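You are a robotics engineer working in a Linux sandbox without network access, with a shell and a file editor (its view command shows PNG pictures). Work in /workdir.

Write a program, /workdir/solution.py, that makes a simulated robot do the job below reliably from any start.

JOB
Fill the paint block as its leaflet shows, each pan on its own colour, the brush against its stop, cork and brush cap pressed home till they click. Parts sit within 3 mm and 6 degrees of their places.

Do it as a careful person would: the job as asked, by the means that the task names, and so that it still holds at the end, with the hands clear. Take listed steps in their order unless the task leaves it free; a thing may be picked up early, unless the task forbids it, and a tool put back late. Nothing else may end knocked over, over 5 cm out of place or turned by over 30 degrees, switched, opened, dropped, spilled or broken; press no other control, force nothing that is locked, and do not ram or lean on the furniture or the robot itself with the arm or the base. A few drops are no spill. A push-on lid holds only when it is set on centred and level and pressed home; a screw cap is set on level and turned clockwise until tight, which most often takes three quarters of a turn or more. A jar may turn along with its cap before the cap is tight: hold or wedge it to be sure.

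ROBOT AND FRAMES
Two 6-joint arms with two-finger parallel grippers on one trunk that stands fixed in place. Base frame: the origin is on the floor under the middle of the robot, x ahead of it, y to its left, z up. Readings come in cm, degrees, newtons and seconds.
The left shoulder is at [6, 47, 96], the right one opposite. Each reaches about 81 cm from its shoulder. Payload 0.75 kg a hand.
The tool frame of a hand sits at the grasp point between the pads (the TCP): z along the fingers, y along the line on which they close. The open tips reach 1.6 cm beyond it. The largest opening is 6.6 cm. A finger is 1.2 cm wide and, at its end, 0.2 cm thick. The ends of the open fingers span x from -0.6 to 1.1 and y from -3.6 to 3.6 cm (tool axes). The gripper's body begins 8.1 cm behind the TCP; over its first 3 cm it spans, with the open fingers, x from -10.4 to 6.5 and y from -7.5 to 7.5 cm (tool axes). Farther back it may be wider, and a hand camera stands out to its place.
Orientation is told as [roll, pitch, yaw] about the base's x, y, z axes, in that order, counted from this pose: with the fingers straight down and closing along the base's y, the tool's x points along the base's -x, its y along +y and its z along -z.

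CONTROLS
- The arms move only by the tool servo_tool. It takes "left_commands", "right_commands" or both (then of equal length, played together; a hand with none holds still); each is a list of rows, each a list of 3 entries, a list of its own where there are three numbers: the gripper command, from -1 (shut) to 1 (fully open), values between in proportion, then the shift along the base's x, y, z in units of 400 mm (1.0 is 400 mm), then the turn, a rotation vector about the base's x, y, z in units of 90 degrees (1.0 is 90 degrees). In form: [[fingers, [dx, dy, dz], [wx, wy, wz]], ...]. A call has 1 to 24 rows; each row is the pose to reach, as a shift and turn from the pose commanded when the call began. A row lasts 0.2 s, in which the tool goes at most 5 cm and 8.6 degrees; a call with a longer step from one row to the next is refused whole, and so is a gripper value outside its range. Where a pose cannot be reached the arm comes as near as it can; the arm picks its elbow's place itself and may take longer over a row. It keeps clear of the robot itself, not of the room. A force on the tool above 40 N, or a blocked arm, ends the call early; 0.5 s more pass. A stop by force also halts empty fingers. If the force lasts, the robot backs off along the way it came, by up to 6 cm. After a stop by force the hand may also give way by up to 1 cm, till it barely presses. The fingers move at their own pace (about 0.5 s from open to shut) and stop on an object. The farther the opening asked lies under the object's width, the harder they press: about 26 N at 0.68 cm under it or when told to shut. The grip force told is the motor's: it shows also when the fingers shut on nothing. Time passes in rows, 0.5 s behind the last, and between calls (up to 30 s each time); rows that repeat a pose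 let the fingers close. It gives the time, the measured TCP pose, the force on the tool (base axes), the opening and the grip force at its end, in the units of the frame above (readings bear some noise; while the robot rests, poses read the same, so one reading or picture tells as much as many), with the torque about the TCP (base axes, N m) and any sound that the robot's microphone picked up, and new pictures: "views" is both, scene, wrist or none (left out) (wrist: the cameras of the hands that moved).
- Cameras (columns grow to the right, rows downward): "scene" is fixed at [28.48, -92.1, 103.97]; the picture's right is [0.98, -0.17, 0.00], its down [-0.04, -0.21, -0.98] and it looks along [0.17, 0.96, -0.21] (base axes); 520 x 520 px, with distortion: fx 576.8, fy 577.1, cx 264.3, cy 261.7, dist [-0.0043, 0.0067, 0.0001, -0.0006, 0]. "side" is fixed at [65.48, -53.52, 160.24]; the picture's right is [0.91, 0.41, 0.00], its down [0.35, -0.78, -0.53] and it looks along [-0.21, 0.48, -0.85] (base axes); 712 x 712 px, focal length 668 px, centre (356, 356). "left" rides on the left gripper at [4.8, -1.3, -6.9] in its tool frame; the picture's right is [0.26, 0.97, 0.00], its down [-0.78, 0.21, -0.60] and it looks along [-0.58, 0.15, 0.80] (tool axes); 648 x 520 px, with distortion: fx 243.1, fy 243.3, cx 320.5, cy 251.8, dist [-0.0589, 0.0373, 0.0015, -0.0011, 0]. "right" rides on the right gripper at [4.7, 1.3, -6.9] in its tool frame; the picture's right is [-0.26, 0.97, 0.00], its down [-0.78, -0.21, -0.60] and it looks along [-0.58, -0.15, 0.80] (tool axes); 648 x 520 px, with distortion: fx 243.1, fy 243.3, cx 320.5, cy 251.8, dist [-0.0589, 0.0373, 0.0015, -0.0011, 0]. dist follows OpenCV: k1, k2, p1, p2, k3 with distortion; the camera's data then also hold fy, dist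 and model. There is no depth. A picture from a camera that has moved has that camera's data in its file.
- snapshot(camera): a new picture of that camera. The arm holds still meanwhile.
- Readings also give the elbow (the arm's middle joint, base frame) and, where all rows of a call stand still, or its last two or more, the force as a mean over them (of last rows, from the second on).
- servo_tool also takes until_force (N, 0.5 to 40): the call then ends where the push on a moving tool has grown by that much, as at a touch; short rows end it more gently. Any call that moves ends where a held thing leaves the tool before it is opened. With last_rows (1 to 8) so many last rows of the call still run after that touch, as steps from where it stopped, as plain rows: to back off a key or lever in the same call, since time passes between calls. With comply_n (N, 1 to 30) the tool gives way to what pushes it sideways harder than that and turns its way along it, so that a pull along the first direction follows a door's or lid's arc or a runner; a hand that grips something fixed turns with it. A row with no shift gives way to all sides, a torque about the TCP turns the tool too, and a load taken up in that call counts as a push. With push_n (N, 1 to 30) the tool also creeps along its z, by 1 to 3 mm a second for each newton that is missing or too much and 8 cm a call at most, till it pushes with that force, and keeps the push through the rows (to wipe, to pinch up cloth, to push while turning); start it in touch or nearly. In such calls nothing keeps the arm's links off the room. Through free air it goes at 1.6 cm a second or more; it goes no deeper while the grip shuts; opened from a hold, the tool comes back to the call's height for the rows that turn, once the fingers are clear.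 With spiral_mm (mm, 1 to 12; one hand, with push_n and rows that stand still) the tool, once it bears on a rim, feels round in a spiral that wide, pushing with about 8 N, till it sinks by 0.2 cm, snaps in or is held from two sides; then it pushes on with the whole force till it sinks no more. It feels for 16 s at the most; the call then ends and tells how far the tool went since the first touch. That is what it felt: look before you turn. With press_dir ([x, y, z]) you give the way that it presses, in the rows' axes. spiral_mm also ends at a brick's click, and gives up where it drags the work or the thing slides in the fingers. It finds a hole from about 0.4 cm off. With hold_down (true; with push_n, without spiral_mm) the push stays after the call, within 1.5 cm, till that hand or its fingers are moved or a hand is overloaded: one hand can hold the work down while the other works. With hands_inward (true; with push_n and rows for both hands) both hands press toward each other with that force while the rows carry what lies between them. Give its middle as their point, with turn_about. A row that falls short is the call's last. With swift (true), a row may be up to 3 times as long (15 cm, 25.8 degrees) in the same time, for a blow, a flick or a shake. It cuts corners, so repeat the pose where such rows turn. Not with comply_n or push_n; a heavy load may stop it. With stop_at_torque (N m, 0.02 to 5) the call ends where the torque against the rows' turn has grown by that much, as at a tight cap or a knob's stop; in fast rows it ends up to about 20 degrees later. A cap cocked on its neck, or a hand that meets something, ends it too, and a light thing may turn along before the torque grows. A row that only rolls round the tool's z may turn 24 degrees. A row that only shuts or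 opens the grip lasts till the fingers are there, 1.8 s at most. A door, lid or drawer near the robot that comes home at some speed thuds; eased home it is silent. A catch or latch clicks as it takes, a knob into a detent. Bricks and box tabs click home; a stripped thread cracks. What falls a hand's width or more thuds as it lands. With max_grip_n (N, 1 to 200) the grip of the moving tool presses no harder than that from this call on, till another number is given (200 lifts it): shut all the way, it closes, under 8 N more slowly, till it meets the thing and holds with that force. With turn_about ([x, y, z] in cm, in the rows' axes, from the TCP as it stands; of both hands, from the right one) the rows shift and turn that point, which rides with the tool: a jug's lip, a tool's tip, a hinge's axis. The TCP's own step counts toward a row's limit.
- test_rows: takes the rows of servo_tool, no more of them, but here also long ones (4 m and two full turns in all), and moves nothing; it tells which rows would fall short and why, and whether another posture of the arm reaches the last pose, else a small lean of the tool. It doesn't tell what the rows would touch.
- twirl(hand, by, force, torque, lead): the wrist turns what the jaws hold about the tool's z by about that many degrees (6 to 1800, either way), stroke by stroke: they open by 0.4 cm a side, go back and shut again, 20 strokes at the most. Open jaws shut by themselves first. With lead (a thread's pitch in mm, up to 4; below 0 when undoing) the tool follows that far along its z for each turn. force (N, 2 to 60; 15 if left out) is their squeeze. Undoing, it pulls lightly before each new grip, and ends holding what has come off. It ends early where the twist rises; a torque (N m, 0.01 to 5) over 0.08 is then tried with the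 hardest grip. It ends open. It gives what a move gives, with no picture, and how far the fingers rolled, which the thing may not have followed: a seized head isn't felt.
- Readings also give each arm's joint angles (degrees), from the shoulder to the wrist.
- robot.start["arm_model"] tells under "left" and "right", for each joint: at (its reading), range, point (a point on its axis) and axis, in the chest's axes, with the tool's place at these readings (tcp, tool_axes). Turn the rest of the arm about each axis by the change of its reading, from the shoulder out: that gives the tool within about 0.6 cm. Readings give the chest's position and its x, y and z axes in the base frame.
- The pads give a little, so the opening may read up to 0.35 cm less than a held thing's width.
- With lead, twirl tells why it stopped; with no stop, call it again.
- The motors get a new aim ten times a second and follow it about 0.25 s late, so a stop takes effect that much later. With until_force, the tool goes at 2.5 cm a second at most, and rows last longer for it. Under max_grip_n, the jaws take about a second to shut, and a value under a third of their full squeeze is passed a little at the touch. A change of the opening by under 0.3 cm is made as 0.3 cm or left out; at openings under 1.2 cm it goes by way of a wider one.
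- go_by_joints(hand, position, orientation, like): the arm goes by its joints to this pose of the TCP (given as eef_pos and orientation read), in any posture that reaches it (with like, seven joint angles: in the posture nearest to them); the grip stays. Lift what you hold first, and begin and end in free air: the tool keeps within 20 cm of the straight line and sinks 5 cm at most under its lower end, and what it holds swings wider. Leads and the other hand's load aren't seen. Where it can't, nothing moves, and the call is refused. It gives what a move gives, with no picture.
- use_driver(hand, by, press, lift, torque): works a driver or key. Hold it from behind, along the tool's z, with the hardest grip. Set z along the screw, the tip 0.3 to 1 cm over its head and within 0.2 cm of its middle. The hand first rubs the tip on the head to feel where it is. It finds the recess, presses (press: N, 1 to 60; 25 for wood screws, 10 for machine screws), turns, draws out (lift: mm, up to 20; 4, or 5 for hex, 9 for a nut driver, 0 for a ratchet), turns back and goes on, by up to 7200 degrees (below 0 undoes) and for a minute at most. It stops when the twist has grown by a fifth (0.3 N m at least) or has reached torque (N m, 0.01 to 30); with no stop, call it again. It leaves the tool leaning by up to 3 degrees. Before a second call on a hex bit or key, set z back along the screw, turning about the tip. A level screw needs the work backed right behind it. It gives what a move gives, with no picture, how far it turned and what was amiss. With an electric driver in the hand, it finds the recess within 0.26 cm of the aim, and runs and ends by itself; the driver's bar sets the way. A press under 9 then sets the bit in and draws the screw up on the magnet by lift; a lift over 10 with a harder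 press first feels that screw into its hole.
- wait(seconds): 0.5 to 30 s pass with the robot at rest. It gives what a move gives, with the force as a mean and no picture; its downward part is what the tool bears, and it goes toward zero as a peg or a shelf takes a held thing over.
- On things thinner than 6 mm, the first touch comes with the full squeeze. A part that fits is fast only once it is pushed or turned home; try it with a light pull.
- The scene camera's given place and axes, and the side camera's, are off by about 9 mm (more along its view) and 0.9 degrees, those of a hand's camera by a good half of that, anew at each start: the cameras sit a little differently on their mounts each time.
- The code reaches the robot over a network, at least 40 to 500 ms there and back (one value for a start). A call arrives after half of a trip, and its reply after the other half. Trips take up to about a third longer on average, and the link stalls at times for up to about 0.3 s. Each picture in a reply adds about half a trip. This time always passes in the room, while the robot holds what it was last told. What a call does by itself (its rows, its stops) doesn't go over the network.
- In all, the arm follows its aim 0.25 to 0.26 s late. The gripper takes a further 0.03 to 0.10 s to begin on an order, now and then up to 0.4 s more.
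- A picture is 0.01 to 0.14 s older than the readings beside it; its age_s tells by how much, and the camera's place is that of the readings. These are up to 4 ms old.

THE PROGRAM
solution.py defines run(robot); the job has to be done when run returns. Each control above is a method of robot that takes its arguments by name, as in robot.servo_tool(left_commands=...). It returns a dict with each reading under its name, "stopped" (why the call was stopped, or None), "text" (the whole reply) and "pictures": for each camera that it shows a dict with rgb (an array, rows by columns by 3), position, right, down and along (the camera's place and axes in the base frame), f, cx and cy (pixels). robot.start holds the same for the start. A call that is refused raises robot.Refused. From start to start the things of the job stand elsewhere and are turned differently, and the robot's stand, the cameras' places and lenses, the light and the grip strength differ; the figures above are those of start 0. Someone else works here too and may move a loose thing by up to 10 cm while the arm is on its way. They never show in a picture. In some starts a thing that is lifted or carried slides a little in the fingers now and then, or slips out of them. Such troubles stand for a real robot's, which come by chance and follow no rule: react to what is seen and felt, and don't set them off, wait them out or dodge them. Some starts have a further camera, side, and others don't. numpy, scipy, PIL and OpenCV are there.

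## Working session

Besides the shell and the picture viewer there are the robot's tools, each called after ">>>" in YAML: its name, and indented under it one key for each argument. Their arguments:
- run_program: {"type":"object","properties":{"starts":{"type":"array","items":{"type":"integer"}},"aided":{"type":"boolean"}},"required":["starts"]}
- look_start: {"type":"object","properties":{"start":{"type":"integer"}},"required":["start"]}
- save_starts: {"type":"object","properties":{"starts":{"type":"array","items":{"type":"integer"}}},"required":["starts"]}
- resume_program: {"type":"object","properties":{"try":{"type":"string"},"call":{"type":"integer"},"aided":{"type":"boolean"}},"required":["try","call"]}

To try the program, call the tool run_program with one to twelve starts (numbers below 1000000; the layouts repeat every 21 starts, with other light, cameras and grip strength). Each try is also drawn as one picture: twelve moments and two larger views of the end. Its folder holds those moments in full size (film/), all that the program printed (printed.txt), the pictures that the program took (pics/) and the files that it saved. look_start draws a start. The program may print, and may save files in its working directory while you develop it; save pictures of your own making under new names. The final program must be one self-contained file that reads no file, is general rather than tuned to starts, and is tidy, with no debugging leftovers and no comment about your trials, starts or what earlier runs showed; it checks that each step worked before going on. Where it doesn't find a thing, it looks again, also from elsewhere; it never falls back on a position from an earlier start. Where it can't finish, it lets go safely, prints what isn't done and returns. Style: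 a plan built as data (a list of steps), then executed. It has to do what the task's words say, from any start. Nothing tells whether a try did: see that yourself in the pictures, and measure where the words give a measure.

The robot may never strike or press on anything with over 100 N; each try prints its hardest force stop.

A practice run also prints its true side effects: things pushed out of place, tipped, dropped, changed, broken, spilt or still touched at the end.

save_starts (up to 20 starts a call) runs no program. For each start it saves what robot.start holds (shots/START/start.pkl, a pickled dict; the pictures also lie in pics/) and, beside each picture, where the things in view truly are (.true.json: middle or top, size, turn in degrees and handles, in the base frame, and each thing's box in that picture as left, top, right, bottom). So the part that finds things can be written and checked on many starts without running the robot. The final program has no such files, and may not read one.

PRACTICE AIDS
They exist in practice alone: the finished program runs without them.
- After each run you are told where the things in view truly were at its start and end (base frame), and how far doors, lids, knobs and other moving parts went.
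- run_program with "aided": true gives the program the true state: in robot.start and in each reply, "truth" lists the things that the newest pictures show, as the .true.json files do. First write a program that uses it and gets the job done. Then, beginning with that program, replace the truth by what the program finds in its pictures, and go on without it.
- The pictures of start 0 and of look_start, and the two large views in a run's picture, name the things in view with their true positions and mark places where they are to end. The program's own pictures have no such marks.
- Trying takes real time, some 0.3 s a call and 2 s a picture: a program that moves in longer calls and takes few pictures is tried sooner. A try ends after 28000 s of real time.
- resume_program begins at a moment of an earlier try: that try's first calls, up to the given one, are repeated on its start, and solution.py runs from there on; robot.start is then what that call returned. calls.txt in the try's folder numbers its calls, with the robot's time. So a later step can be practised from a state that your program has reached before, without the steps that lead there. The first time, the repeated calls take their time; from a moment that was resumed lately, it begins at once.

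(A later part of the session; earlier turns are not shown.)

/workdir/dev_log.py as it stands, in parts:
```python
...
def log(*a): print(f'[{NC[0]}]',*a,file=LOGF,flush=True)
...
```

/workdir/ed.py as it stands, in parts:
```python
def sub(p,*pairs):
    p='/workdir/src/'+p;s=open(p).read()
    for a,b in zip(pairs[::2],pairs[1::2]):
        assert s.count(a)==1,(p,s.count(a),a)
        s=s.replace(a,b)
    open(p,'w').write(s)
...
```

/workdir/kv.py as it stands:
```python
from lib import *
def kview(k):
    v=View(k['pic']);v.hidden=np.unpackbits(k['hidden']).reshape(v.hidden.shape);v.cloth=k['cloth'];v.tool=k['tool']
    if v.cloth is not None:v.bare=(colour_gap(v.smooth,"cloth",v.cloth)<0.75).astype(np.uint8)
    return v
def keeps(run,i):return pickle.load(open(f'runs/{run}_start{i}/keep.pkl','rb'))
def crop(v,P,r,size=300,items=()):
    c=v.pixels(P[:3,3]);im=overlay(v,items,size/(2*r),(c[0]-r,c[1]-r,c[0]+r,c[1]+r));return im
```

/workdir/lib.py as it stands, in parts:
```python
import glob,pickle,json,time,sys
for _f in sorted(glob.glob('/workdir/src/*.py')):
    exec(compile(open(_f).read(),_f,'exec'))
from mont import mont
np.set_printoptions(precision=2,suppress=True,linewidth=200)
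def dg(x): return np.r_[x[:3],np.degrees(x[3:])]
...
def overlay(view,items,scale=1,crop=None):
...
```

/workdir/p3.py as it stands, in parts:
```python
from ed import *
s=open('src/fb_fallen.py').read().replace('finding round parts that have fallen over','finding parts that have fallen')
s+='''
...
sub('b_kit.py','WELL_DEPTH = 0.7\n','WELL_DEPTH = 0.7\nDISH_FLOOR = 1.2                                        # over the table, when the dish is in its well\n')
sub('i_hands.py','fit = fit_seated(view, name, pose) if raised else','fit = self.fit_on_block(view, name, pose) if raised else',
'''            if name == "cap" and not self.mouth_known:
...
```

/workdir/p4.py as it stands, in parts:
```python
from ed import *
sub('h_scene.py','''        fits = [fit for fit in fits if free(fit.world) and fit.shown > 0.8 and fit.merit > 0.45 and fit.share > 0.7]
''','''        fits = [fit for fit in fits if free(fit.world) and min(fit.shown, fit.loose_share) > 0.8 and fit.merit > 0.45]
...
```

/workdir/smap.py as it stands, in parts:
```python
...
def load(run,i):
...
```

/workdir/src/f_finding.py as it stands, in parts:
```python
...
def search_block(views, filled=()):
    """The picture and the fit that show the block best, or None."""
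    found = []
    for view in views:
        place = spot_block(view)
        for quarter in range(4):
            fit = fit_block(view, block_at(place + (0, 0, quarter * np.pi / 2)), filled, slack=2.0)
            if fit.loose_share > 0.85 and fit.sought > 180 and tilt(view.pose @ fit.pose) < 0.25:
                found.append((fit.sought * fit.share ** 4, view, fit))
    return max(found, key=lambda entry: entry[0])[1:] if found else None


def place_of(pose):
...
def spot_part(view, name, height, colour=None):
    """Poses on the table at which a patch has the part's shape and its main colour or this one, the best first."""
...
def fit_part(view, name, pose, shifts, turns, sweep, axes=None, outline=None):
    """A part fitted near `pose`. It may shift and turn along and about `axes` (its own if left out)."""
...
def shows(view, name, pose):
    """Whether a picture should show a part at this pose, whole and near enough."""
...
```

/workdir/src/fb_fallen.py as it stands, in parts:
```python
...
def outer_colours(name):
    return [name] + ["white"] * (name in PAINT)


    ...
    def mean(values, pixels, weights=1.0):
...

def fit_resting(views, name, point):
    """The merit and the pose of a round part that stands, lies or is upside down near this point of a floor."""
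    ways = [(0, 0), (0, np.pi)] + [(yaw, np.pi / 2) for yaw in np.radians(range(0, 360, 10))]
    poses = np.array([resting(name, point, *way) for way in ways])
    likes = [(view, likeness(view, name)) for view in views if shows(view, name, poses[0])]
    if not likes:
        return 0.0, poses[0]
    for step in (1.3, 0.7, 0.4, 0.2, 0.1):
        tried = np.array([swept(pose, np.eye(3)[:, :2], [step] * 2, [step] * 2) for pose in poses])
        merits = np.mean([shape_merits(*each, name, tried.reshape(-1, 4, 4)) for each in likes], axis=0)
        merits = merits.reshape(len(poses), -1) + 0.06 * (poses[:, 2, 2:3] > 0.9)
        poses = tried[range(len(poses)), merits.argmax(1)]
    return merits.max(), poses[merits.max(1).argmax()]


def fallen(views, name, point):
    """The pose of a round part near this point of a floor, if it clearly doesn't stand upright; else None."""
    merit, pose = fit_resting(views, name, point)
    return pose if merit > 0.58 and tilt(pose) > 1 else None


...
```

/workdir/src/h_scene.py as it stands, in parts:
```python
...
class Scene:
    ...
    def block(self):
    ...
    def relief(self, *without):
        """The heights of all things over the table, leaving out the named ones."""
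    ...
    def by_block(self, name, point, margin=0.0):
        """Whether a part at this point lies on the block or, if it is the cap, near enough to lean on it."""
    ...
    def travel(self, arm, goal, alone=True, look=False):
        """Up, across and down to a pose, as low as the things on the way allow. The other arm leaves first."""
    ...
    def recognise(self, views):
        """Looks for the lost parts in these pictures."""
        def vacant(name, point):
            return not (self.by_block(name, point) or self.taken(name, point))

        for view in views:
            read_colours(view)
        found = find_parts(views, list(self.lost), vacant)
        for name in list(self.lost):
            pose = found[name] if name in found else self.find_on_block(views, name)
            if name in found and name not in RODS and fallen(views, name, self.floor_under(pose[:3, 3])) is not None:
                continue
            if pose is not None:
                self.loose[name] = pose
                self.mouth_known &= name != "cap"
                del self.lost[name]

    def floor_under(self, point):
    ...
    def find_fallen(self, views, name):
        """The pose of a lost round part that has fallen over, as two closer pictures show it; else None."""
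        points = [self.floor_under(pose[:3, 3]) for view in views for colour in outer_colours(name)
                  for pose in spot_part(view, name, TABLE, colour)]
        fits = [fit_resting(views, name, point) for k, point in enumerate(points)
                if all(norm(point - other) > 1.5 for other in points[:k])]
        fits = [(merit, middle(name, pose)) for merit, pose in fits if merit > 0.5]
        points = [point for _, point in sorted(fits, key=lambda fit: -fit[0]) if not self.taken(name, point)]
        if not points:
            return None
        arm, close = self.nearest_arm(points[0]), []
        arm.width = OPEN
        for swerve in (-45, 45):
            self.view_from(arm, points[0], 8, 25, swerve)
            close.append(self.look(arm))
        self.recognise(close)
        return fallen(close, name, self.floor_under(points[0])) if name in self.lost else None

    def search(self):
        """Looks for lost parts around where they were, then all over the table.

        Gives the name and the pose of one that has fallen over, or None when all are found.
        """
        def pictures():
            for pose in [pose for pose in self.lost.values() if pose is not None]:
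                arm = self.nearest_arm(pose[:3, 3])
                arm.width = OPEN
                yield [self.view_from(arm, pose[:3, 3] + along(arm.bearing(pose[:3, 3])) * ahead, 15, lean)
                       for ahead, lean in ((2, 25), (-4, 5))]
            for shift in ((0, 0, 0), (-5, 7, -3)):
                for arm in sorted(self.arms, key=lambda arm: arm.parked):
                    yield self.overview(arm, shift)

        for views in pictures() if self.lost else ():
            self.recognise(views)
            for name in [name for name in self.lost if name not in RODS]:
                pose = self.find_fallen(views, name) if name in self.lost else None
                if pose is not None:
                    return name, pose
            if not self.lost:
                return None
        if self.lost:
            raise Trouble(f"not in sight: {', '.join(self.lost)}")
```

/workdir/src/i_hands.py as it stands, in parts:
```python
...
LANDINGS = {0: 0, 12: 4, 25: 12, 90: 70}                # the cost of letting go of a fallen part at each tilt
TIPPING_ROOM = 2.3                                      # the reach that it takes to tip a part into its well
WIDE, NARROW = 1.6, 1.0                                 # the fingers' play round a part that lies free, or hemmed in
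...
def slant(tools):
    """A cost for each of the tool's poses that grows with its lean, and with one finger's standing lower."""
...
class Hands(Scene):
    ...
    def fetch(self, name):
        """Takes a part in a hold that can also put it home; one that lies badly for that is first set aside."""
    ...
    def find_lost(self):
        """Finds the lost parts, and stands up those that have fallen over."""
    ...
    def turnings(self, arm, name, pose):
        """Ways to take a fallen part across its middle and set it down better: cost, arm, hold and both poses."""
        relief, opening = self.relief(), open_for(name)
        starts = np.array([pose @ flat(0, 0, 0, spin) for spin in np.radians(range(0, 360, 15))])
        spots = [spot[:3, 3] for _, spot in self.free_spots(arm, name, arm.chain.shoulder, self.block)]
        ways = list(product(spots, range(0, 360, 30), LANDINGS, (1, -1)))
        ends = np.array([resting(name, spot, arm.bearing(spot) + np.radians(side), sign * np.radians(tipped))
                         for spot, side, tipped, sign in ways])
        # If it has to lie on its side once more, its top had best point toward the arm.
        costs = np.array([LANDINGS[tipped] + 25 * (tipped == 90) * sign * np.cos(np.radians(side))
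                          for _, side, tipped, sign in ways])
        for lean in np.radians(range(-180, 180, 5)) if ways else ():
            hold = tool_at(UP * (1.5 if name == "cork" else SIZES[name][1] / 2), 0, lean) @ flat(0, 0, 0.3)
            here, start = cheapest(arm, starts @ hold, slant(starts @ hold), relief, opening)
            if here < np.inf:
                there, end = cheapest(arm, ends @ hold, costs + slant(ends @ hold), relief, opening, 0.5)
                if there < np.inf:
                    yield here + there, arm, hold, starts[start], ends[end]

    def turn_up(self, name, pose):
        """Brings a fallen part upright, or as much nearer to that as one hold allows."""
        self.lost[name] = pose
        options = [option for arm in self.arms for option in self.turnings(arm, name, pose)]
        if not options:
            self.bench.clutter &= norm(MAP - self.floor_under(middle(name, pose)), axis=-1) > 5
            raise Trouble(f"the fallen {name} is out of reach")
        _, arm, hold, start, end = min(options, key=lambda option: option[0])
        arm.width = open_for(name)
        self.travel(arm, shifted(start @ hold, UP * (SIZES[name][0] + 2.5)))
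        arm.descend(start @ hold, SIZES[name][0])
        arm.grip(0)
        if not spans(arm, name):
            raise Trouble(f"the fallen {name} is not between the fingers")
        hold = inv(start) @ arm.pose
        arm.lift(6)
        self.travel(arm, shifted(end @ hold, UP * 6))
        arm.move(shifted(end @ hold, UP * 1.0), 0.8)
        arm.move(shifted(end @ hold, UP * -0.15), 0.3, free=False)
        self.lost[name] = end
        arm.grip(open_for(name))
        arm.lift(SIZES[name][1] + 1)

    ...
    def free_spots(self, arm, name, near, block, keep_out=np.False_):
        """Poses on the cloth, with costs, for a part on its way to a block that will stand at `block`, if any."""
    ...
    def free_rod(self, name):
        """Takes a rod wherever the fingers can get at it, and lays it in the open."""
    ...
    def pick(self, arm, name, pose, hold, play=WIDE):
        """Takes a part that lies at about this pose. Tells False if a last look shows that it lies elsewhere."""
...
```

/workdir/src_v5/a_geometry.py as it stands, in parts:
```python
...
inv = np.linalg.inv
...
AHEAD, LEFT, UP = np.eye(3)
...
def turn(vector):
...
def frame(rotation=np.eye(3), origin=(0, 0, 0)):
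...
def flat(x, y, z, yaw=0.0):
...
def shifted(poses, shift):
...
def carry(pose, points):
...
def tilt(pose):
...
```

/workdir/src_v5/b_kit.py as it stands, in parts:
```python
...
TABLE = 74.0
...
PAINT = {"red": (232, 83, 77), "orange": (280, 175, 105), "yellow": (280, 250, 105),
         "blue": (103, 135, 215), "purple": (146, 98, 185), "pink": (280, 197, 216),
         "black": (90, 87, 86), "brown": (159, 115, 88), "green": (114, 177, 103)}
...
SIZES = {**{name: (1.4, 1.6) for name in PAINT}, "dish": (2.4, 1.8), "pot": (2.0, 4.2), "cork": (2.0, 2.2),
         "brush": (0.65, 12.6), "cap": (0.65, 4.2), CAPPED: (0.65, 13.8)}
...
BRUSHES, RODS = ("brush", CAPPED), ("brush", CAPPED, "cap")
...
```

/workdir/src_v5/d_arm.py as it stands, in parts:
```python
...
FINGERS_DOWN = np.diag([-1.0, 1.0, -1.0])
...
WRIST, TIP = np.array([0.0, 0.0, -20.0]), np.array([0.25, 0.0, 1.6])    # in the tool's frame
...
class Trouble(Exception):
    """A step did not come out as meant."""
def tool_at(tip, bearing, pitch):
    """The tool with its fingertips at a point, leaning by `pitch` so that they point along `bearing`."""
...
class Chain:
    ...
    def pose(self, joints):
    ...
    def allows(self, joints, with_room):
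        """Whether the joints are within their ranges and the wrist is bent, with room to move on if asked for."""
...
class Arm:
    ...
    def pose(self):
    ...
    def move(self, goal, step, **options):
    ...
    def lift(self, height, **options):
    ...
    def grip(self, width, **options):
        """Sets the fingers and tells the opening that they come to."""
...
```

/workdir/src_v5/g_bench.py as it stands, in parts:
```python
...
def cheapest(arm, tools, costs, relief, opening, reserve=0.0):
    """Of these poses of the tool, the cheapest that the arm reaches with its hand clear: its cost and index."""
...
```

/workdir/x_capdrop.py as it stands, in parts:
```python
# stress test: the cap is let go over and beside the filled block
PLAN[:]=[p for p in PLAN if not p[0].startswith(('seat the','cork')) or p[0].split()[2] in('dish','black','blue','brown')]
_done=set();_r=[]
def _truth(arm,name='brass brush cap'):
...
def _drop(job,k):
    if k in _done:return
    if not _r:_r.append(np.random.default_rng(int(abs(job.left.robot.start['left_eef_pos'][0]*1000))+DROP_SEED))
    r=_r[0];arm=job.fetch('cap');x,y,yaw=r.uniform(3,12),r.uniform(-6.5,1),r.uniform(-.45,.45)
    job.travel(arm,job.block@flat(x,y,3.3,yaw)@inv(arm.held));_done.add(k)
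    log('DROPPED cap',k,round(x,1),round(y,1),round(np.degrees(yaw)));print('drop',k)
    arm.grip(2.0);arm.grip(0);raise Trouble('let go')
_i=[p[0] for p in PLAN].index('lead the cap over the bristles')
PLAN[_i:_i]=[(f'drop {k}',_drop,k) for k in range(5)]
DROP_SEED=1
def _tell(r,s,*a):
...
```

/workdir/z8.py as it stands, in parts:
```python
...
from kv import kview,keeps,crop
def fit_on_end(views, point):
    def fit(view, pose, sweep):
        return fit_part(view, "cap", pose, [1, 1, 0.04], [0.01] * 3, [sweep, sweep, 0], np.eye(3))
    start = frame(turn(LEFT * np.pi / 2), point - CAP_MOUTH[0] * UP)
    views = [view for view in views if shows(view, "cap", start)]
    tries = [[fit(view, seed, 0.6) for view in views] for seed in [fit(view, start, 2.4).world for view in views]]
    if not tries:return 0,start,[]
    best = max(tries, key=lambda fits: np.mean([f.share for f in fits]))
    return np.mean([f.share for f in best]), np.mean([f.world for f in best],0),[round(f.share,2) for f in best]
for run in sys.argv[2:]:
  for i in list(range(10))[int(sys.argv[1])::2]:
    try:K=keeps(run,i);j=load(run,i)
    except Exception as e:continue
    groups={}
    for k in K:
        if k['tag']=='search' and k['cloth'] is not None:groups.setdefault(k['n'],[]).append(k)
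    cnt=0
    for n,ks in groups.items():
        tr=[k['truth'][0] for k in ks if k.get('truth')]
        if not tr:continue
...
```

```bash
cd /workdir && python - <<'EOF'
from ed import *
sub('fb_fallen.py','''    return [name] + ["white"] * (name in PAINT)
''','''    """The colours that a fallen part shows. A cap that stands on end mirrors the cloth, which makes it olive."""
    return [name] + ["white"] * (name in PAINT) + ["brush"] * (name == "cap")
''','''def fit_resting(views, name, point):
    """The merit and the pose of a round part that stands, lies or is upside down near this point of a floor."""
''','''def fit_on_end(views, point):
    """The merit of the cap as it stands on end near this point of a floor, and the pose of its foot."""
    def fit(view, pose, sweep):
        return fit_part(view, "cap", pose, [1, 1, 0.04], [0.01] * 3, [sweep, sweep, 0], np.eye(3))

    start = frame(turn(LEFT * np.pi / 2), point + UP * SIZES["cap"][1] / 2)
    views = [view for view in views if shows(view, "cap", start)]
    if not views:
        return 0.0, flat(*point)
    tries = [[fit(view, seed, 0.6) for view in views] for seed in [fit(view, start, 2.4).world for view in views]]
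    share, x, y = max(tuple(np.mean([(each.share, *each.world[:2, 3]) for each in fits], axis=0)) for fits in tries)
    return share - 0.15, flat(x, y, point[2])


def fit_resting(views, name, point):
    """The merit and the pose of a round part that stands, lies or is upside down near this point of a floor."""
    if name == "cap":
        return fit_on_end(views, point)
''','''    """The pose of a round part near this point of a floor, if it clearly doesn't stand upright; else None."""
''','''    """The pose of a round part that clearly lies tipped over near this point, or of the cap on end; else None."""
''',"merit > 0.58 and tilt(pose) > 1 else",'merit > 0.58 and (name == "cap" or tilt(pose) > 1) else')
sub('h_scene.py','''            if name in found and name not in RODS and fallen(views, name, self.floor_under(pose[:3, 3])) is not None:
                continue
            if pose is not None:
                self.loose[name] = pose
                self.mouth_known &= name != "cap"
                del self.lost[name]
''','''            doubtful = name == "cap" or name in found and name not in BRUSHES
            if pose is None or doubtful and fallen(views, name, self.floor_under(pose[:3, 3])) is not None:
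                continue
            self.loose[name] = pose
            self.mouth_known &= name != "cap"
            del self.lost[name]
''','''The pose of a lost round part that has fallen over,''','''The pose of a lost part that has fallen over or on end,''',
'''                  for pose in spot_part(view, name, TABLE, colour)]''','''                  for pose in spot_part(view, name, TABLE + 2.1 * (name == "cap"), colour)]''',
"for name in [name for name in self.lost if name not in RODS]:","for name in [name for name in self.lost if name not in BRUSHES]:")
sub('i_hands.py','''        spots = [spot[:3, 3] for _, spot in self.free_spots(arm, name, arm.chain.shoulder, self.block)]
        ways = list(product(spots, range(0, 360, 30), LANDINGS, (1, -1)))
''','''        spots = [np.r_[spot[:2, 3], TABLE] for _, spot in self.free_spots(arm, name, arm.chain.shoulder, self.block)]
        ways = list(product(spots, range(0, 360, 30), [90] if name == "cap" else LANDINGS, (1, -1)))
''','''            hold = tool_at(UP * (1.5 if name == "cork" else SIZES[name][1] / 2), 0, lean) @ flat(0, 0, 0.3)
''','''            hold = tool_at(UP * WAISTS.get(name, SIZES[name][1] / 2), 0, lean) @ flat(0, 0, 0.3)
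''','''TIPPING_ROOM = 2.3 ''','''WAISTS = {"cork": 1.5, "cap": 2.8}                      # how far from its foot a fallen part is held, if not halfway
TIPPING_ROOM = 2.3 ''','''Brings a fallen part upright, or as much nearer to that as one hold allows."""''','''Lays the cap down, or brings a fallen part upright or as much nearer to that as one hold allows."""''')
EOF
cat > x_capend.py <<'EOF'
# stress test: the cap is dropped over the block's end, or set on end
exec(open('/dev/null').read())
EOF
python - <<'EOF'
s=open('/workdir/x_capdrop.py').read()
s=s.replace("""    r=_r[0];arm=job.fetch('cap');x,y,yaw=r.uniform(3,12),r.uniform(-6.5,1),r.uniform(-.45,.45)
""","""    r=_r[0];x,y,yaw=r.uniform(10,12),r.uniform(-6.5,1),r.uniform(-.45,.45)
    if k in(0,2):
        job.find_lost();arm=job.right
        while job.by_block('cap',job.loose['cap'][:3,3]):job.free_rod('cap');job.find_lost()
        opts=[]
        for lean in(45,-45):
            hold=tool_at((r.choice([-.8,.8]),0,-.3),0,np.radians(lean))
            for flip in(0,np.pi):
                P=job.loose['cap']@flat(0,0,0,flip);c,b=cheapest(arm,np.array([P@hold]),np.zeros(1),job.relief('cap'),2.9)
                if b is None:continue
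                for _,spot in job.free_spots(arm,'cap',job.block[:3,3],None):
                    for sp in range(0,360,30):
                        for sg in(1,-1):
                            E=flat(*spot[:2,3],TABLE+2.1,np.radians(sp))@frame(turn(LEFT*sg*np.pi/2));T=np.array([E@hold])
                            if slant(T)[0]<np.inf and (T[0,2,3]>TABLE+2.1):
                                c2,b2=cheapest(arm,T,slant(T),job.relief('cap'),2.9,.5)
                                if b2 is not None:opts.append((c+c2+r.uniform(0,20),P,hold,E))
                    break
        if opts:
            _,P,hold,E=min(opts,key=lambda o:o[0]);job.loose['cap']=P
            if job.pick(arm,'cap',P,hold):
                H=inv(arm.held);job.travel(arm,shifted(E@H,UP*4));arm.move(shifted(E@H,UP*.6),.6);arm.move(shifted(E@H,UP*-.1),.2,free=False)
                arm.part=None;job.lost['cap']=shifted(E,np.r_[r.uniform(-3,3,2),0]);arm.grip(3.2);arm.lift(5,look=True);_done.add(k)
                log('DROPPED on end',k,E[:3,3],_truth(arm));print('on end',k,[t['tilt'] for t in _truth(arm)]);raise Trouble('let go')
    arm=job.fetch('cap')
""").replace("range(5)","range(4)").replace("DROP_SEED=1","DROP_SEED=2").replace("('dish','black','blue','brown')","('dish','black')")
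open('/workdir/x_capend.py','w').write(s)
EOF
python build.py dev_log x_capend 2>&1 | tail -2; cat build.py; awk 'length>120' src/*.py
```

```text
             ~~~~^^^
FileNotFoundError: [Errno 2] No such file or directory: 'dev_log'
import sys,glob
parts=[open(f).read().rstrip('\n') for f in sorted(glob.glob('/workdir/src/*.py'))]
if len(sys.argv)>1:
    parts+= [open(f).read() for f in sys.argv[1:]]
open('/workdir/solution.py','w').write('\n\n\n'.join(parts).rstrip('\n')+'\n')
```

```bash
cd /workdir && python build.py dev_log.py x_capend.py && cat > z9.py <<'EOF'
from smap import *
from kv import kview,keeps,crop
for i,n in((0,245),(4,218),(5,194)):
    K=keeps('033',i);j=load('033',i);ks=[k for k in K if k['tag']=='search' and k['n']==n]
    T=np.array([k['truth'][0] for k in ks if k['truth']][0]['centre'])
    j.survey.place=place_of(ks[0]['block']);j.seated={'dish','black','blue','brown','brush'};j.loose={k:v for k,v in j.loose.items() if k not in j.seated and k!='cap'};j.lost={'cap':None}
    t=time.time();o=[x for a in j.arms for x in j.turnings(a,'cap',flat(*T[:2],TABLE))]
    print(i,len(o),time.time()-t)
    if o:
        c,a,h,s,e=min(o,key=lambda x:x[0]);print(c,a.side,np.degrees(tilt(s@h@frame(FINGERS_DOWN))),np.degrees(tilt(e@h@frame(FINGERS_DOWN))),carry(e,2.1*UP),carry(e@h,TIP))
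EOF
python z9.py
```

```text
0 8 0.5173616409301758
72.84936490538904 left 50.0 40.00000000000001 [41.5  17.75 74.65] [41.   17.83 74.42]
4 8 0.47937798500061035
72.84936490538904 right 50.0 40.00000000000001 [ 41.   -38.5   74.65] [ 40.51 -38.36  74.42]
5 8 0.4683670997619629
72.84936490538904 left 50.0 40.00000000000001 [41.25 13.75 74.65] [40.76 13.87 74.42]
```

>>> run_program:
  starts: [0,1,2,3,4,5,8,9]
  aided: true

```text
start 0: the program ran to its end; ended at 719 s after 232 calls; force stops 0; side effects: none; picture: runs/034_start0/film.png
truly, at the start (base frame, cm): paint block middle [55.0, -7.1, 75.3], turned -98.0 degrees; yellow paint pan middle [53.0, 24.3, 74.8], turned 145.0 degrees; orange paint pan middle [52.5, 17.6, 74.8], turned -84.0 degrees; red paint pan middle [39.5, -6.5, 74.8], turned 55.0 degrees; pink paint pan middle [62.1, 12.1, 74.8], turned -113.0 degrees; purple paint pan middle [40.6, 25.5, 74.8], turned -78.0 degrees; blue paint pan middle [60.5, 17.3, 74.8], turned 82.0 degrees; green paint pan middle [55.3, 8.4, 74.8], turned -90.0 degrees; brown paint pan middle [40.7, 12.9, 74.8], turned -21.0 degrees; black paint pan middle [42.4, 19.0, 74.8], turned -140.0 degrees; teal water pot middle [50.3, -43.4, 76.1], turned 66.0 degrees; white mixing dish middle [58.3, -32.1, 74.9], turned 167.0 degrees; pocket brush middle [40.9, -18.4, 75.2], turned -4.0 degrees; cork stopper middle [39.7, -30.3, 75.1], turned -80.0 degrees; brass brush cap middle [52.0, -22.1, 74.6], turned -27.0 degrees; brush rest middle [41.1, -16.9, 74.6], turned -94.0 degrees
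truly, at the end (base frame, cm): paint block middle [45.5, -1.8, 75.3], turned -99.0 degrees; yellow paint pan middle [53.0, 24.3, 74.8], turned 145.0 degrees; orange paint pan middle [52.5, 17.6, 74.8], turned -84.0 degrees; red paint pan middle [45.9, -23.4, 74.8], turned 15.0 degrees; pink paint pan middle [62.1, 12.1, 74.8], turned -113.0 degrees; purple paint pan middle [40.6, 25.5, 74.8], turned -78.0 degrees; blue paint pan middle [60.5, 17.3, 74.8], turned 82.0 degrees; green paint pan middle [48.1, 14.4, 74.8], turned -90.0 degrees; brown paint pan middle [40.7, 12.9, 74.8], turned -21.0 degrees; black paint pan middle [42.1, -2.8, 75.7], turned -156.0 degrees; teal water pot middle [50.3, -43.4, 76.1], turned 66.0 degrees; white mixing dish middle [42.9, -8.1, 75.8], turned -152.0 degrees; pocket brush middle [38.9, -0.4, 76.2], turned -10.0 degrees; cork stopper middle [39.7, -30.3, 75.1], turned -80.0 degrees; brass brush cap middle [38.1, -5.2, 76.2], turned -9.0 degrees; iris leaf quill middle [28.2, 44.3, 75.2], turned 0.0 degrees
on end 0 [180]
drop 0: let go
drop 1
drop 1: let go
drop 2
drop 2: let go
drop 3: the fingers can't get at the cap
drop 3
drop 3: let go
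the paint block is filled

start 1: the program ran to its end; ended at 1034 s after 305 calls; force stops 0; side effects: none; picture: runs/034_start1/film.png
truly, at the start (base frame, cm): paint block middle [56.9, 0.5, 75.3], turned -91.0 degrees; yellow paint pan middle [55.4, 24.9, 74.8], turned 116.0 degrees; orange paint pan middle [58.1, 34.0, 74.8], turned -97.0 degrees; red paint pan middle [49.5, 24.0, 74.8], turned 52.0 degrees; pink paint pan middle [60.8, 17.5, 74.8], turned -88.0 degrees; purple paint pan middle [41.8, 34.5, 74.8], turned 74.0 degrees; blue paint pan middle [67.2, 28.4, 74.8], turned -102.0 degrees; green paint pan middle [39.3, 9.0, 74.8], turned -91.0 degrees; brown paint pan middle [43.4, 15.4, 74.8], turned 12.0 degrees; black paint pan middle [46.9, 32.5, 74.8], turned -91.0 degrees; teal water pot middle [63.7, -16.7, 76.1], turned 148.0 degrees; white mixing dish middle [68.2, -27.0, 74.9], turned -29.0 degrees; pocket brush middle [42.3, -16.7, 75.2], turned -14.0 degrees; cork stopper middle [43.3, -28.5, 75.1], turned 99.0 degrees; brass brush cap middle [51.5, -15.0, 74.6], turned 65.0 degrees; brush rest middle [42.7, -15.2, 74.6], turned -104.0 degrees
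truly, at the end (base frame, cm): paint block middle [45.7, 2.8, 75.3], turned -91.0 degrees; yellow paint pan middle [55.4, 24.9, 74.8], turned 116.0 degrees; orange paint pan middle [58.1, 34.0, 74.8], turned -97.0 degrees; red paint pan middle [49.5, 24.0, 74.8], turned 52.0 degrees; pink paint pan middle [60.8, 17.5, 74.8], turned -88.0 degrees; purple paint pan middle [41.8, 34.5, 74.8], turned 74.0 degrees; blue paint pan middle [67.2, 28.4, 74.8], turned -102.0 degrees; green paint pan middle [39.9, 19.6, 74.8], turned -81.0 degrees; brown paint pan middle [43.4, 15.4, 74.8], turned 12.0 degrees; black paint pan middle [42.5, 1.3, 75.7], turned -123.0 degrees; teal water pot middle [63.7, -16.7, 76.1], turned 148.0 degrees; white mixing dish middle [44.1, -3.8, 75.8], turned -9.0 degrees; pocket brush middle [39.2, 3.3, 76.2], turned 0.0 degrees; cork stopper middle [43.3, -28.5, 75.1], turned 99.0 degrees; brass brush cap middle [19.6, -1.2, 5.2], turned -135.0 degrees; iris leaf quill middle [28.2, 54.4, 75.2], turned 0.0 degrees
on end 0 [180]
drop 0: let go
drop 1
drop 1: let go
drop 2
drop 2: let go
drop 3: not in sight: cap
drop 3: not in sight: cap
drop 3: not in sight: cap
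drop 3: not in sight: cap
drop 3: not in sight: cap
drop 3: not in sight: cap
not done: drop 3; not in place: red, orange, yellow, blue, purple, pink, brown, green, pot, cork, cap

start 2: the program ran to its end; ended at 627 s after 225 calls; force stops 0; side effects: none; picture: runs/034_start2/film.png
truly, at the start (base frame, cm): paint block middle [54.9, 2.8, 75.3], turned -97.0 degrees; yellow paint pan middle [64.8, 24.2, 74.8], turned -123.0 degrees; orange paint pan middle [58.7, 31.1, 74.8], turned -81.0 degrees; red paint pan middle [59.4, 16.9, 74.8], turned -11.0 degrees; pink paint pan middle [64.6, 17.5, 74.8], turned -90.0 degrees; purple paint pan middle [40.1, 30.2, 74.8], turned -93.0 degrees; blue paint pan middle [53.2, 27.2, 74.8], turned -100.0 degrees; green paint pan middle [52.2, 17.9, 74.8], turned -171.0 degrees; brown paint pan middle [39.8, 14.4, 74.8], turned -54.0 degrees; black paint pan middle [40.6, 21.2, 74.8], turned 78.0 degrees; teal water pot middle [41.2, 4.5, 76.1], turned -1.0 degrees; white mixing dish middle [54.1, -17.2, 74.9], turned -109.0 degrees; pocket brush middle [45.2, -17.3, 75.2], turned 28.0 degrees; cork stopper middle [60.9, -28.6, 75.1], turned 19.0 degrees; brass brush cap middle [43.7, -28.1, 74.6], turned -133.0 degrees; brush rest middle [44.6, -16.0, 74.6], turned -62.0 degrees
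truly, at the end (base frame, cm): paint block middle [45.7, 0.9, 75.3], turned -98.0 degrees; yellow paint pan middle [64.8, 24.2, 74.8], turned -123.0 degrees; orange paint pan middle [58.7, 31.1, 74.8], turned -81.0 degrees; red paint pan middle [59.4, 16.9, 74.8], turned -11.0 degrees; pink paint pan middle [64.6, 17.5, 74.8], turned -90.0 degrees; purple paint pan middle [40.1, 30.2, 74.8], turned -93.0 degrees; blue paint pan middle [53.2, 27.2, 74.8], turned -100.0 degrees; green paint pan middle [52.2, 17.9, 74.8], turned -171.0 degrees; brown paint pan middle [39.8, 14.4, 74.8], turned -54.0 degrees; black paint pan middle [42.4, -0.2, 75.7], turned 62.0 degrees; teal water pot middle [40.3, -22.6, 76.1], turned -21.0 degrees; white mixing dish middle [43.2, -5.4, 75.8], turned -83.0 degrees; pocket brush middle [39.1, 2.1, 76.2], turned -8.0 degrees; cork stopper middle [60.9, -28.6, 75.1], turned 19.0 degrees; brass brush cap middle [38.5, -2.7, 76.2], turned -8.0 degrees; pine needle quill middle [35.8, 54.3, 75.2], turned 0.0 degrees
on end 0 [0]
drop 0: let go
drop 1
drop 1: let go
drop 2: the fingers can't get at the cap
on end 2 [0]
drop 2: let go
drop 3
drop 3: let go
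the paint block is filled

start 3: the program ran to its end; ended at 587 s after 208 calls; force stops 0; side effects: none; picture: runs/034_start3/film.png
truly, at the start (base frame, cm): paint block middle [58.6, 0.7, 75.3], turned -89.0 degrees; yellow paint pan middle [59.8, 15.7, 74.8], turned -81.0 degrees; orange paint pan middle [70.7, 32.8, 74.8], turned 2.0 degrees; red paint pan middle [46.3, 17.6, 74.8], turned -179.0 degrees; pink paint pan middle [64.5, 24.1, 74.8], turned -60.0 degrees; purple paint pan middle [51.2, 26.4, 74.8], turned -25.0 degrees; blue paint pan middle [45.9, 27.1, 74.8], turned -108.0 degrees; green paint pan middle [44.8, 11.4, 74.8], turned -71.0 degrees; brown paint pan middle [41.1, 22.3, 74.8], turned 85.0 degrees; black paint pan middle [51.2, 35.9, 74.8], turned 8.0 degrees; teal water pot middle [43.3, 4.9, 76.1], turned 142.0 degrees; white mixing dish middle [47.4, -30.8, 74.9], turned 108.0 degrees; pocket brush middle [42.0, -18.1, 75.2], turned 12.0 degrees; cork stopper middle [61.5, -31.4, 75.1], turned 61.0 degrees; brass brush cap middle [57.1, -16.9, 74.6], turned -35.0 degrees; brush rest middle [41.7, -16.6, 74.6], turned -78.0 degrees
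truly, at the end (base frame, cm): paint block middle [46.3, 3.9, 75.3], turned -91.0 degrees; yellow paint pan middle [59.8, 15.7, 74.8], turned -81.0 degrees; orange paint pan middle [70.7, 32.8, 74.8], turned 2.0 degrees; red paint pan middle [46.3, 17.6, 74.8], turned -179.0 degrees; pink paint pan middle [64.5, 24.1, 74.8], turned -60.0 degrees; purple paint pan middle [51.2, 26.4, 74.8], turned -25.0 degrees; blue paint pan middle [45.9, 27.1, 74.8], turned -108.0 degrees; green paint pan middle [51.6, 18.7, 74.8], turned -71.0 degrees; brown paint pan middle [41.1, 22.3, 74.8], turned 85.0 degrees; black paint pan middle [43.0, 2.4, 75.7], turned 30.0 degrees; teal water pot middle [48.1, -14.3, 76.1], turned 120.0 degrees; white mixing dish middle [44.6, -2.6, 75.8], turned 130.0 degrees; pocket brush middle [39.6, 4.3, 76.2], turned 179.0 degrees; cork stopper middle [61.5, -31.4, 75.1], turned 61.0 degrees; brass brush cap middle [39.5, -0.5, 76.2], turned -1.0 degrees; flax quill middle [32.2, 54.4, 75.2], turned 180.0 degrees
drop 0
drop 0: let go
drop 1
drop 1: let go
drop 2
drop 2: let go
drop 3
drop 3: let go
the paint block is filled

start 4: the program ran to its end; ended at 604 s after 207 calls; force stops 0; side effects: brush cap is still touched; brush cap does not stay where it was left; picture: runs/034_start4/film.png
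truly, at the start (base frame, cm): paint block middle [58.5, 3.7, 75.3], turned -87.0 degrees; yellow paint pan middle [63.5, 23.6, 74.8], turned 157.0 degrees; orange paint pan middle [62.1, 31.2, 74.8], turned -144.0 degrees; red paint pan middle [43.9, 15.6, 74.8], turned -120.0 degrees; pink paint pan middle [63.4, 18.0, 74.8], turned -171.0 degrees; purple paint pan middle [46.9, 21.5, 74.8], turned -95.0 degrees; blue paint pan middle [57.8, 24.5, 74.8], turned -110.0 degrees; green paint pan middle [52.1, 20.0, 74.8], turned -77.0 degrees; brown paint pan middle [44.7, 34.6, 74.8], turned -112.0 degrees; black paint pan middle [44.9, 26.9, 74.8], turned -88.0 degrees; teal water pot middle [59.5, -13.2, 76.1], turned -162.0 degrees; white mixing dish middle [43.0, 0.8, 74.9], turned 124.0 degrees; pocket brush middle [49.3, -14.7, 75.2], turned 25.0 degrees; cork stopper middle [63.8, -23.6, 75.1], turned -171.0 degrees; brass brush cap middle [40.6, -27.3, 74.6], turned 156.0 degrees; brush rest middle [48.7, -13.3, 74.6], turned -65.0 degrees
truly, at the end (base frame, cm): paint block middle [45.7, 4.8, 75.3], turned -87.0 degrees; yellow paint pan middle [63.5, 23.6, 74.8], turned 157.0 degrees; orange paint pan middle [62.1, 31.2, 74.8], turned -144.0 degrees; red paint pan middle [42.2, 18.7, 74.8], turned -118.0 degrees; pink paint pan middle [63.4, 18.0, 74.8], turned -171.0 degrees; purple paint pan middle [46.9, 21.5, 74.8], turned -95.0 degrees; blue paint pan middle [57.8, 24.5, 74.8], turned -110.0 degrees; green paint pan middle [52.1, 20.0, 74.8], turned -77.0 degrees; brown paint pan middle [44.7, 34.6, 74.8], turned -112.0 degrees; black paint pan middle [42.5, 3.1, 75.7], turned -112.0 degrees; teal water pot middle [59.5, -13.2, 76.1], turned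 -162.0 degrees; white mixing dish middle [44.5, -1.8, 75.8], turned 122.0 degrees; pocket brush middle [39.0, 4.8, 76.2], turned 3.0 degrees; cork stopper middle [63.8, -23.6, 75.1], turned -171.0 degrees; brass brush cap middle [43.0, 1.3, 90.2], turned -44.0 degrees; brush rest middle [48.5, -13.4, 74.6], turned -65.0 degrees
on end 0 [0]
drop 0: let go
drop 1
drop 1: let go
drop 2
drop 2: let go
drop 3
drop 3: let go
lead the cap over the bristles: there is no room to put the cap down
make safe: there is no room to put the cap down
lead the cap over the bristles: a hand is not free
make safe: there is no room to put the cap down
lead the cap over the bristles: a hand is not free
make safe: there is no room to put the cap down
lead the cap over the bristles: a hand is not free
make safe: there is no room to put the cap down
lead the cap over the bristles: a hand is not free
make safe: there is no room to put the cap down
lead the cap over the bristles: a hand is not free
make safe: there is no room to put the cap down
withdraw: there is no room to put the cap down
not done: lead the cap over the bristles; not in place: red, orange, yellow, blue, purple, pink, brown, green, pot, cork, cap

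start 5: the program ran to its end; ended at 658 s after 242 calls; force stops 0; side effects: none; picture: runs/034_start5/film.png
truly, at the start (base frame, cm): paint block middle [59.5, -2.5, 75.3], turned -89.0 degrees; yellow paint pan middle [59.3, 22.0, 74.8], turned -91.0 degrees; orange paint pan middle [72.4, 27.2, 74.8], turned -58.0 degrees; red paint pan middle [41.8, -1.6, 74.8], turned -8.0 degrees; pink paint pan middle [61.0, 13.3, 74.8], turned -91.0 degrees; purple paint pan middle [40.5, 23.2, 74.8], turned 104.0 degrees; blue paint pan middle [53.2, 19.7, 74.8], turned -150.0 degrees; green paint pan middle [53.6, 11.5, 74.8], turned -94.0 degrees; brown paint pan middle [43.1, 8.4, 74.8], turned -127.0 degrees; black paint pan middle [49.1, 29.0, 74.8], turned 35.0 degrees; teal water pot middle [41.5, -9.5, 76.1], turned -144.0 degrees; white mixing dish middle [54.6, -39.8, 74.9], turned -52.0 degrees; pocket brush middle [56.4, -27.8, 75.2], turned -2.0 degrees; cork stopper middle [71.5, -29.3, 75.1], turned -162.0 degrees; brass brush cap middle [44.5, -32.2, 74.6], turned -47.0 degrees; brush rest middle [56.6, -26.4, 74.6], turned -92.0 degrees
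truly, at the end (base frame, cm): paint block middle [46.1, -0.7, 75.3], turned -89.0 degrees; yellow paint pan middle [59.3, 22.0, 74.8], turned -91.0 degrees; orange paint pan middle [72.4, 27.2, 74.8], turned -58.0 degrees; red paint pan middle [47.5, -17.0, 74.8], turned -24.0 degrees; pink paint pan middle [61.0, 13.3, 74.8], turned -91.0 degrees; purple paint pan middle [40.5, 23.2, 74.8], turned 104.0 degrees; blue paint pan middle [53.2, 19.7, 74.8], turned -150.0 degrees; green paint pan middle [53.6, 11.5, 74.8], turned -94.0 degrees; brown paint pan middle [43.1, 13.1, 74.8], turned -123.0 degrees; black paint pan middle [43.0, -2.4, 75.7], turned 4.0 degrees; teal water pot middle [41.4, -17.3, 76.1], turned -151.0 degrees; white mixing dish middle [44.6, -7.3, 75.8], turned -5.0 degrees; pocket brush middle [39.4, -0.5, 76.2], turned 0.0 degrees; cork stopper middle [71.5, -29.3, 75.1], turned -162.0 degrees; brass brush cap middle [39.4, -5.3, 76.2], turned -180.0 degrees; flax quill middle [32.2, 49.3, 75.2], turned 180.0 degrees
on end 0 [0]
drop 0: let go
drop 1
drop 1: let go
drop 2
drop 2: let go
drop 3
drop 3: let go
the paint block is filled

start 8: the program ran to its end; ended at 530 s after 182 calls; force stops 0; side effects: none; picture: runs/034_start8/film.png
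truly, at the start (base frame, cm): paint block middle [58.5, -10.2, 75.3], turned -84.0 degrees; yellow paint pan middle [48.1, 16.0, 74.8], turned -96.0 degrees; orange paint pan middle [65.9, 22.9, 74.8], turned 114.0 degrees; red paint pan middle [41.2, 6.1, 74.8], turned -13.0 degrees; pink paint pan middle [64.6, 5.5, 74.8], turned -111.0 degrees; purple paint pan middle [42.5, 24.6, 74.8], turned -145.0 degrees; blue paint pan middle [62.7, 16.0, 74.8], turned -95.0 degrees; green paint pan middle [54.9, 7.1, 74.8], turned 83.0 degrees; brown paint pan middle [40.6, 16.4, 74.8], turned -75.0 degrees; black paint pan middle [57.6, 22.4, 74.8], turned -109.0 degrees; teal water pot middle [57.6, -32.7, 76.1], turned -96.0 degrees; white mixing dish middle [41.5, -1.3, 74.9], turned 10.0 degrees; pocket brush middle [45.1, -16.2, 75.2], turned 6.0 degrees; cork stopper middle [64.8, -39.9, 75.1], turned -114.0 degrees; brass brush cap middle [44.5, -30.6, 74.6], turned 0.0 degrees; brush rest middle [45.0, -14.7, 74.6], turned -84.0 degrees
truly, at the end (base frame, cm): paint block middle [45.7, 2.8, 75.3], turned -84.0 degrees; yellow paint pan middle [48.1, 16.0, 74.8], turned -96.0 degrees; orange paint pan middle [65.9, 22.9, 74.8], turned 114.0 degrees; red paint pan middle [46.6, 21.1, 74.8], turned 3.0 degrees; pink paint pan middle [52.4, 22.4, 74.8], turned -94.0 degrees; purple paint pan middle [42.5, 24.6, 74.8], turned -145.0 degrees; blue paint pan middle [62.7, 16.0, 74.8], turned -95.0 degrees; green paint pan middle [54.7, 17.7, 74.8], turned 91.0 degrees; brown paint pan middle [40.6, 16.4, 74.8], turned -75.0 degrees; black paint pan middle [42.6, 1.0, 75.7], turned -136.0 degrees; teal water pot middle [57.6, -32.7, 76.1], turned -96.0 degrees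; white mixing dish middle [44.8, -3.8, 75.8], turned 4.0 degrees; pocket brush middle [39.1, 2.5, 76.2], turned 6.0 degrees; cork stopper middle [64.8, -39.9, 75.1], turned -114.0 degrees; brass brush cap middle [68.4, -13.1, 74.6], turned 169.0 degrees; iris leaf quill middle [28.2, 44.3, 75.2], turned 0.0 degrees
on end 0 [180]
drop 0: let go
drop 1
drop 1: let go
drop 2: the fingers can't get at the cap
drop 2: the fingers can't get at the cap
drop 2: the fingers can't get at the cap
drop 2: the fingers can't get at the cap
drop 2: the fingers can't get at the cap
drop 2: the fingers can't get at the cap
not done: drop 2; not in place: red, orange, yellow, blue, purple, pink, brown, green, pot, cork, cap

start 9: the program ran to its end; ended at 720 s after 237 calls; force stops 0; side effects: none; picture: runs/034_start9/film.png
truly, at the start (base frame, cm): paint block middle [55.3, -6.7, 75.3], turned -84.0 degrees; yellow paint pan middle [45.7, 15.7, 74.8], turned -101.0 degrees; orange paint pan middle [63.1, 20.5, 74.8], turned -41.0 degrees; red paint pan middle [39.5, 7.5, 74.8], turned -23.0 degrees; pink paint pan middle [57.4, 9.5, 74.8], turned 32.0 degrees; purple paint pan middle [39.7, 24.7, 74.8], turned -23.0 degrees; blue paint pan middle [54.3, 17.2, 74.8], turned -139.0 degrees; green paint pan middle [51.4, 10.7, 74.8], turned -115.0 degrees; brown paint pan middle [44.8, 10.4, 74.8], turned 117.0 degrees; black paint pan middle [46.1, 25.8, 74.8], turned -114.0 degrees; teal water pot middle [46.3, -37.0, 76.1], turned 27.0 degrees; white mixing dish middle [40.9, -15.0, 74.9], turned -83.0 degrees; pocket brush middle [42.3, -25.2, 75.2], turned -28.0 degrees; cork stopper middle [57.4, -27.6, 75.1], turned 106.0 degrees; brass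 brush cap middle [63.7, -25.9, 74.6], turned -136.0 degrees; brush rest middle [43.1, -24.0, 74.6], turned -118.0 degrees
truly, at the end (base frame, cm): paint block middle [45.6, -4.3, 75.3], turned -84.0 degrees; yellow paint pan middle [45.7, 15.7, 74.8], turned -101.0 degrees; orange paint pan middle [63.1, 20.5, 74.8], turned -41.0 degrees; red paint pan middle [39.5, 9.9, 74.8], turned -21.0 degrees; pink paint pan middle [57.4, 9.5, 74.8], turned 32.0 degrees; purple paint pan middle [39.7, 24.7, 74.8], turned -23.0 degrees; blue paint pan middle [54.3, 17.2, 74.8], turned -139.0 degrees; green paint pan middle [51.4, 10.7, 74.8], turned -115.0 degrees; brown paint pan middle [44.8, 10.4, 74.8], turned 117.0 degrees; black paint pan middle [42.6, -6.1, 75.7], turned -92.0 degrees; teal water pot middle [46.3, -37.0, 76.1], turned 27.0 degrees; white mixing dish middle [44.7, -11.1, 75.8], turned -68.0 degrees; pocket brush middle [38.9, -4.7, 76.2], turned 5.0 degrees; cork stopper middle [57.2, -27.6, 75.1], turned 101.0 degrees; brass brush cap middle [39.3, -9.5, 76.2], turned -174.0 degrees; iris leaf quill middle [28.2, 44.4, 75.2], turned 0.0 degrees
on end 0 [0]
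drop 0: let go
drop 1
drop 1: let go
on end 2 [0]
drop 2: let go
drop 3
drop 3: let go
the paint block is filled
```

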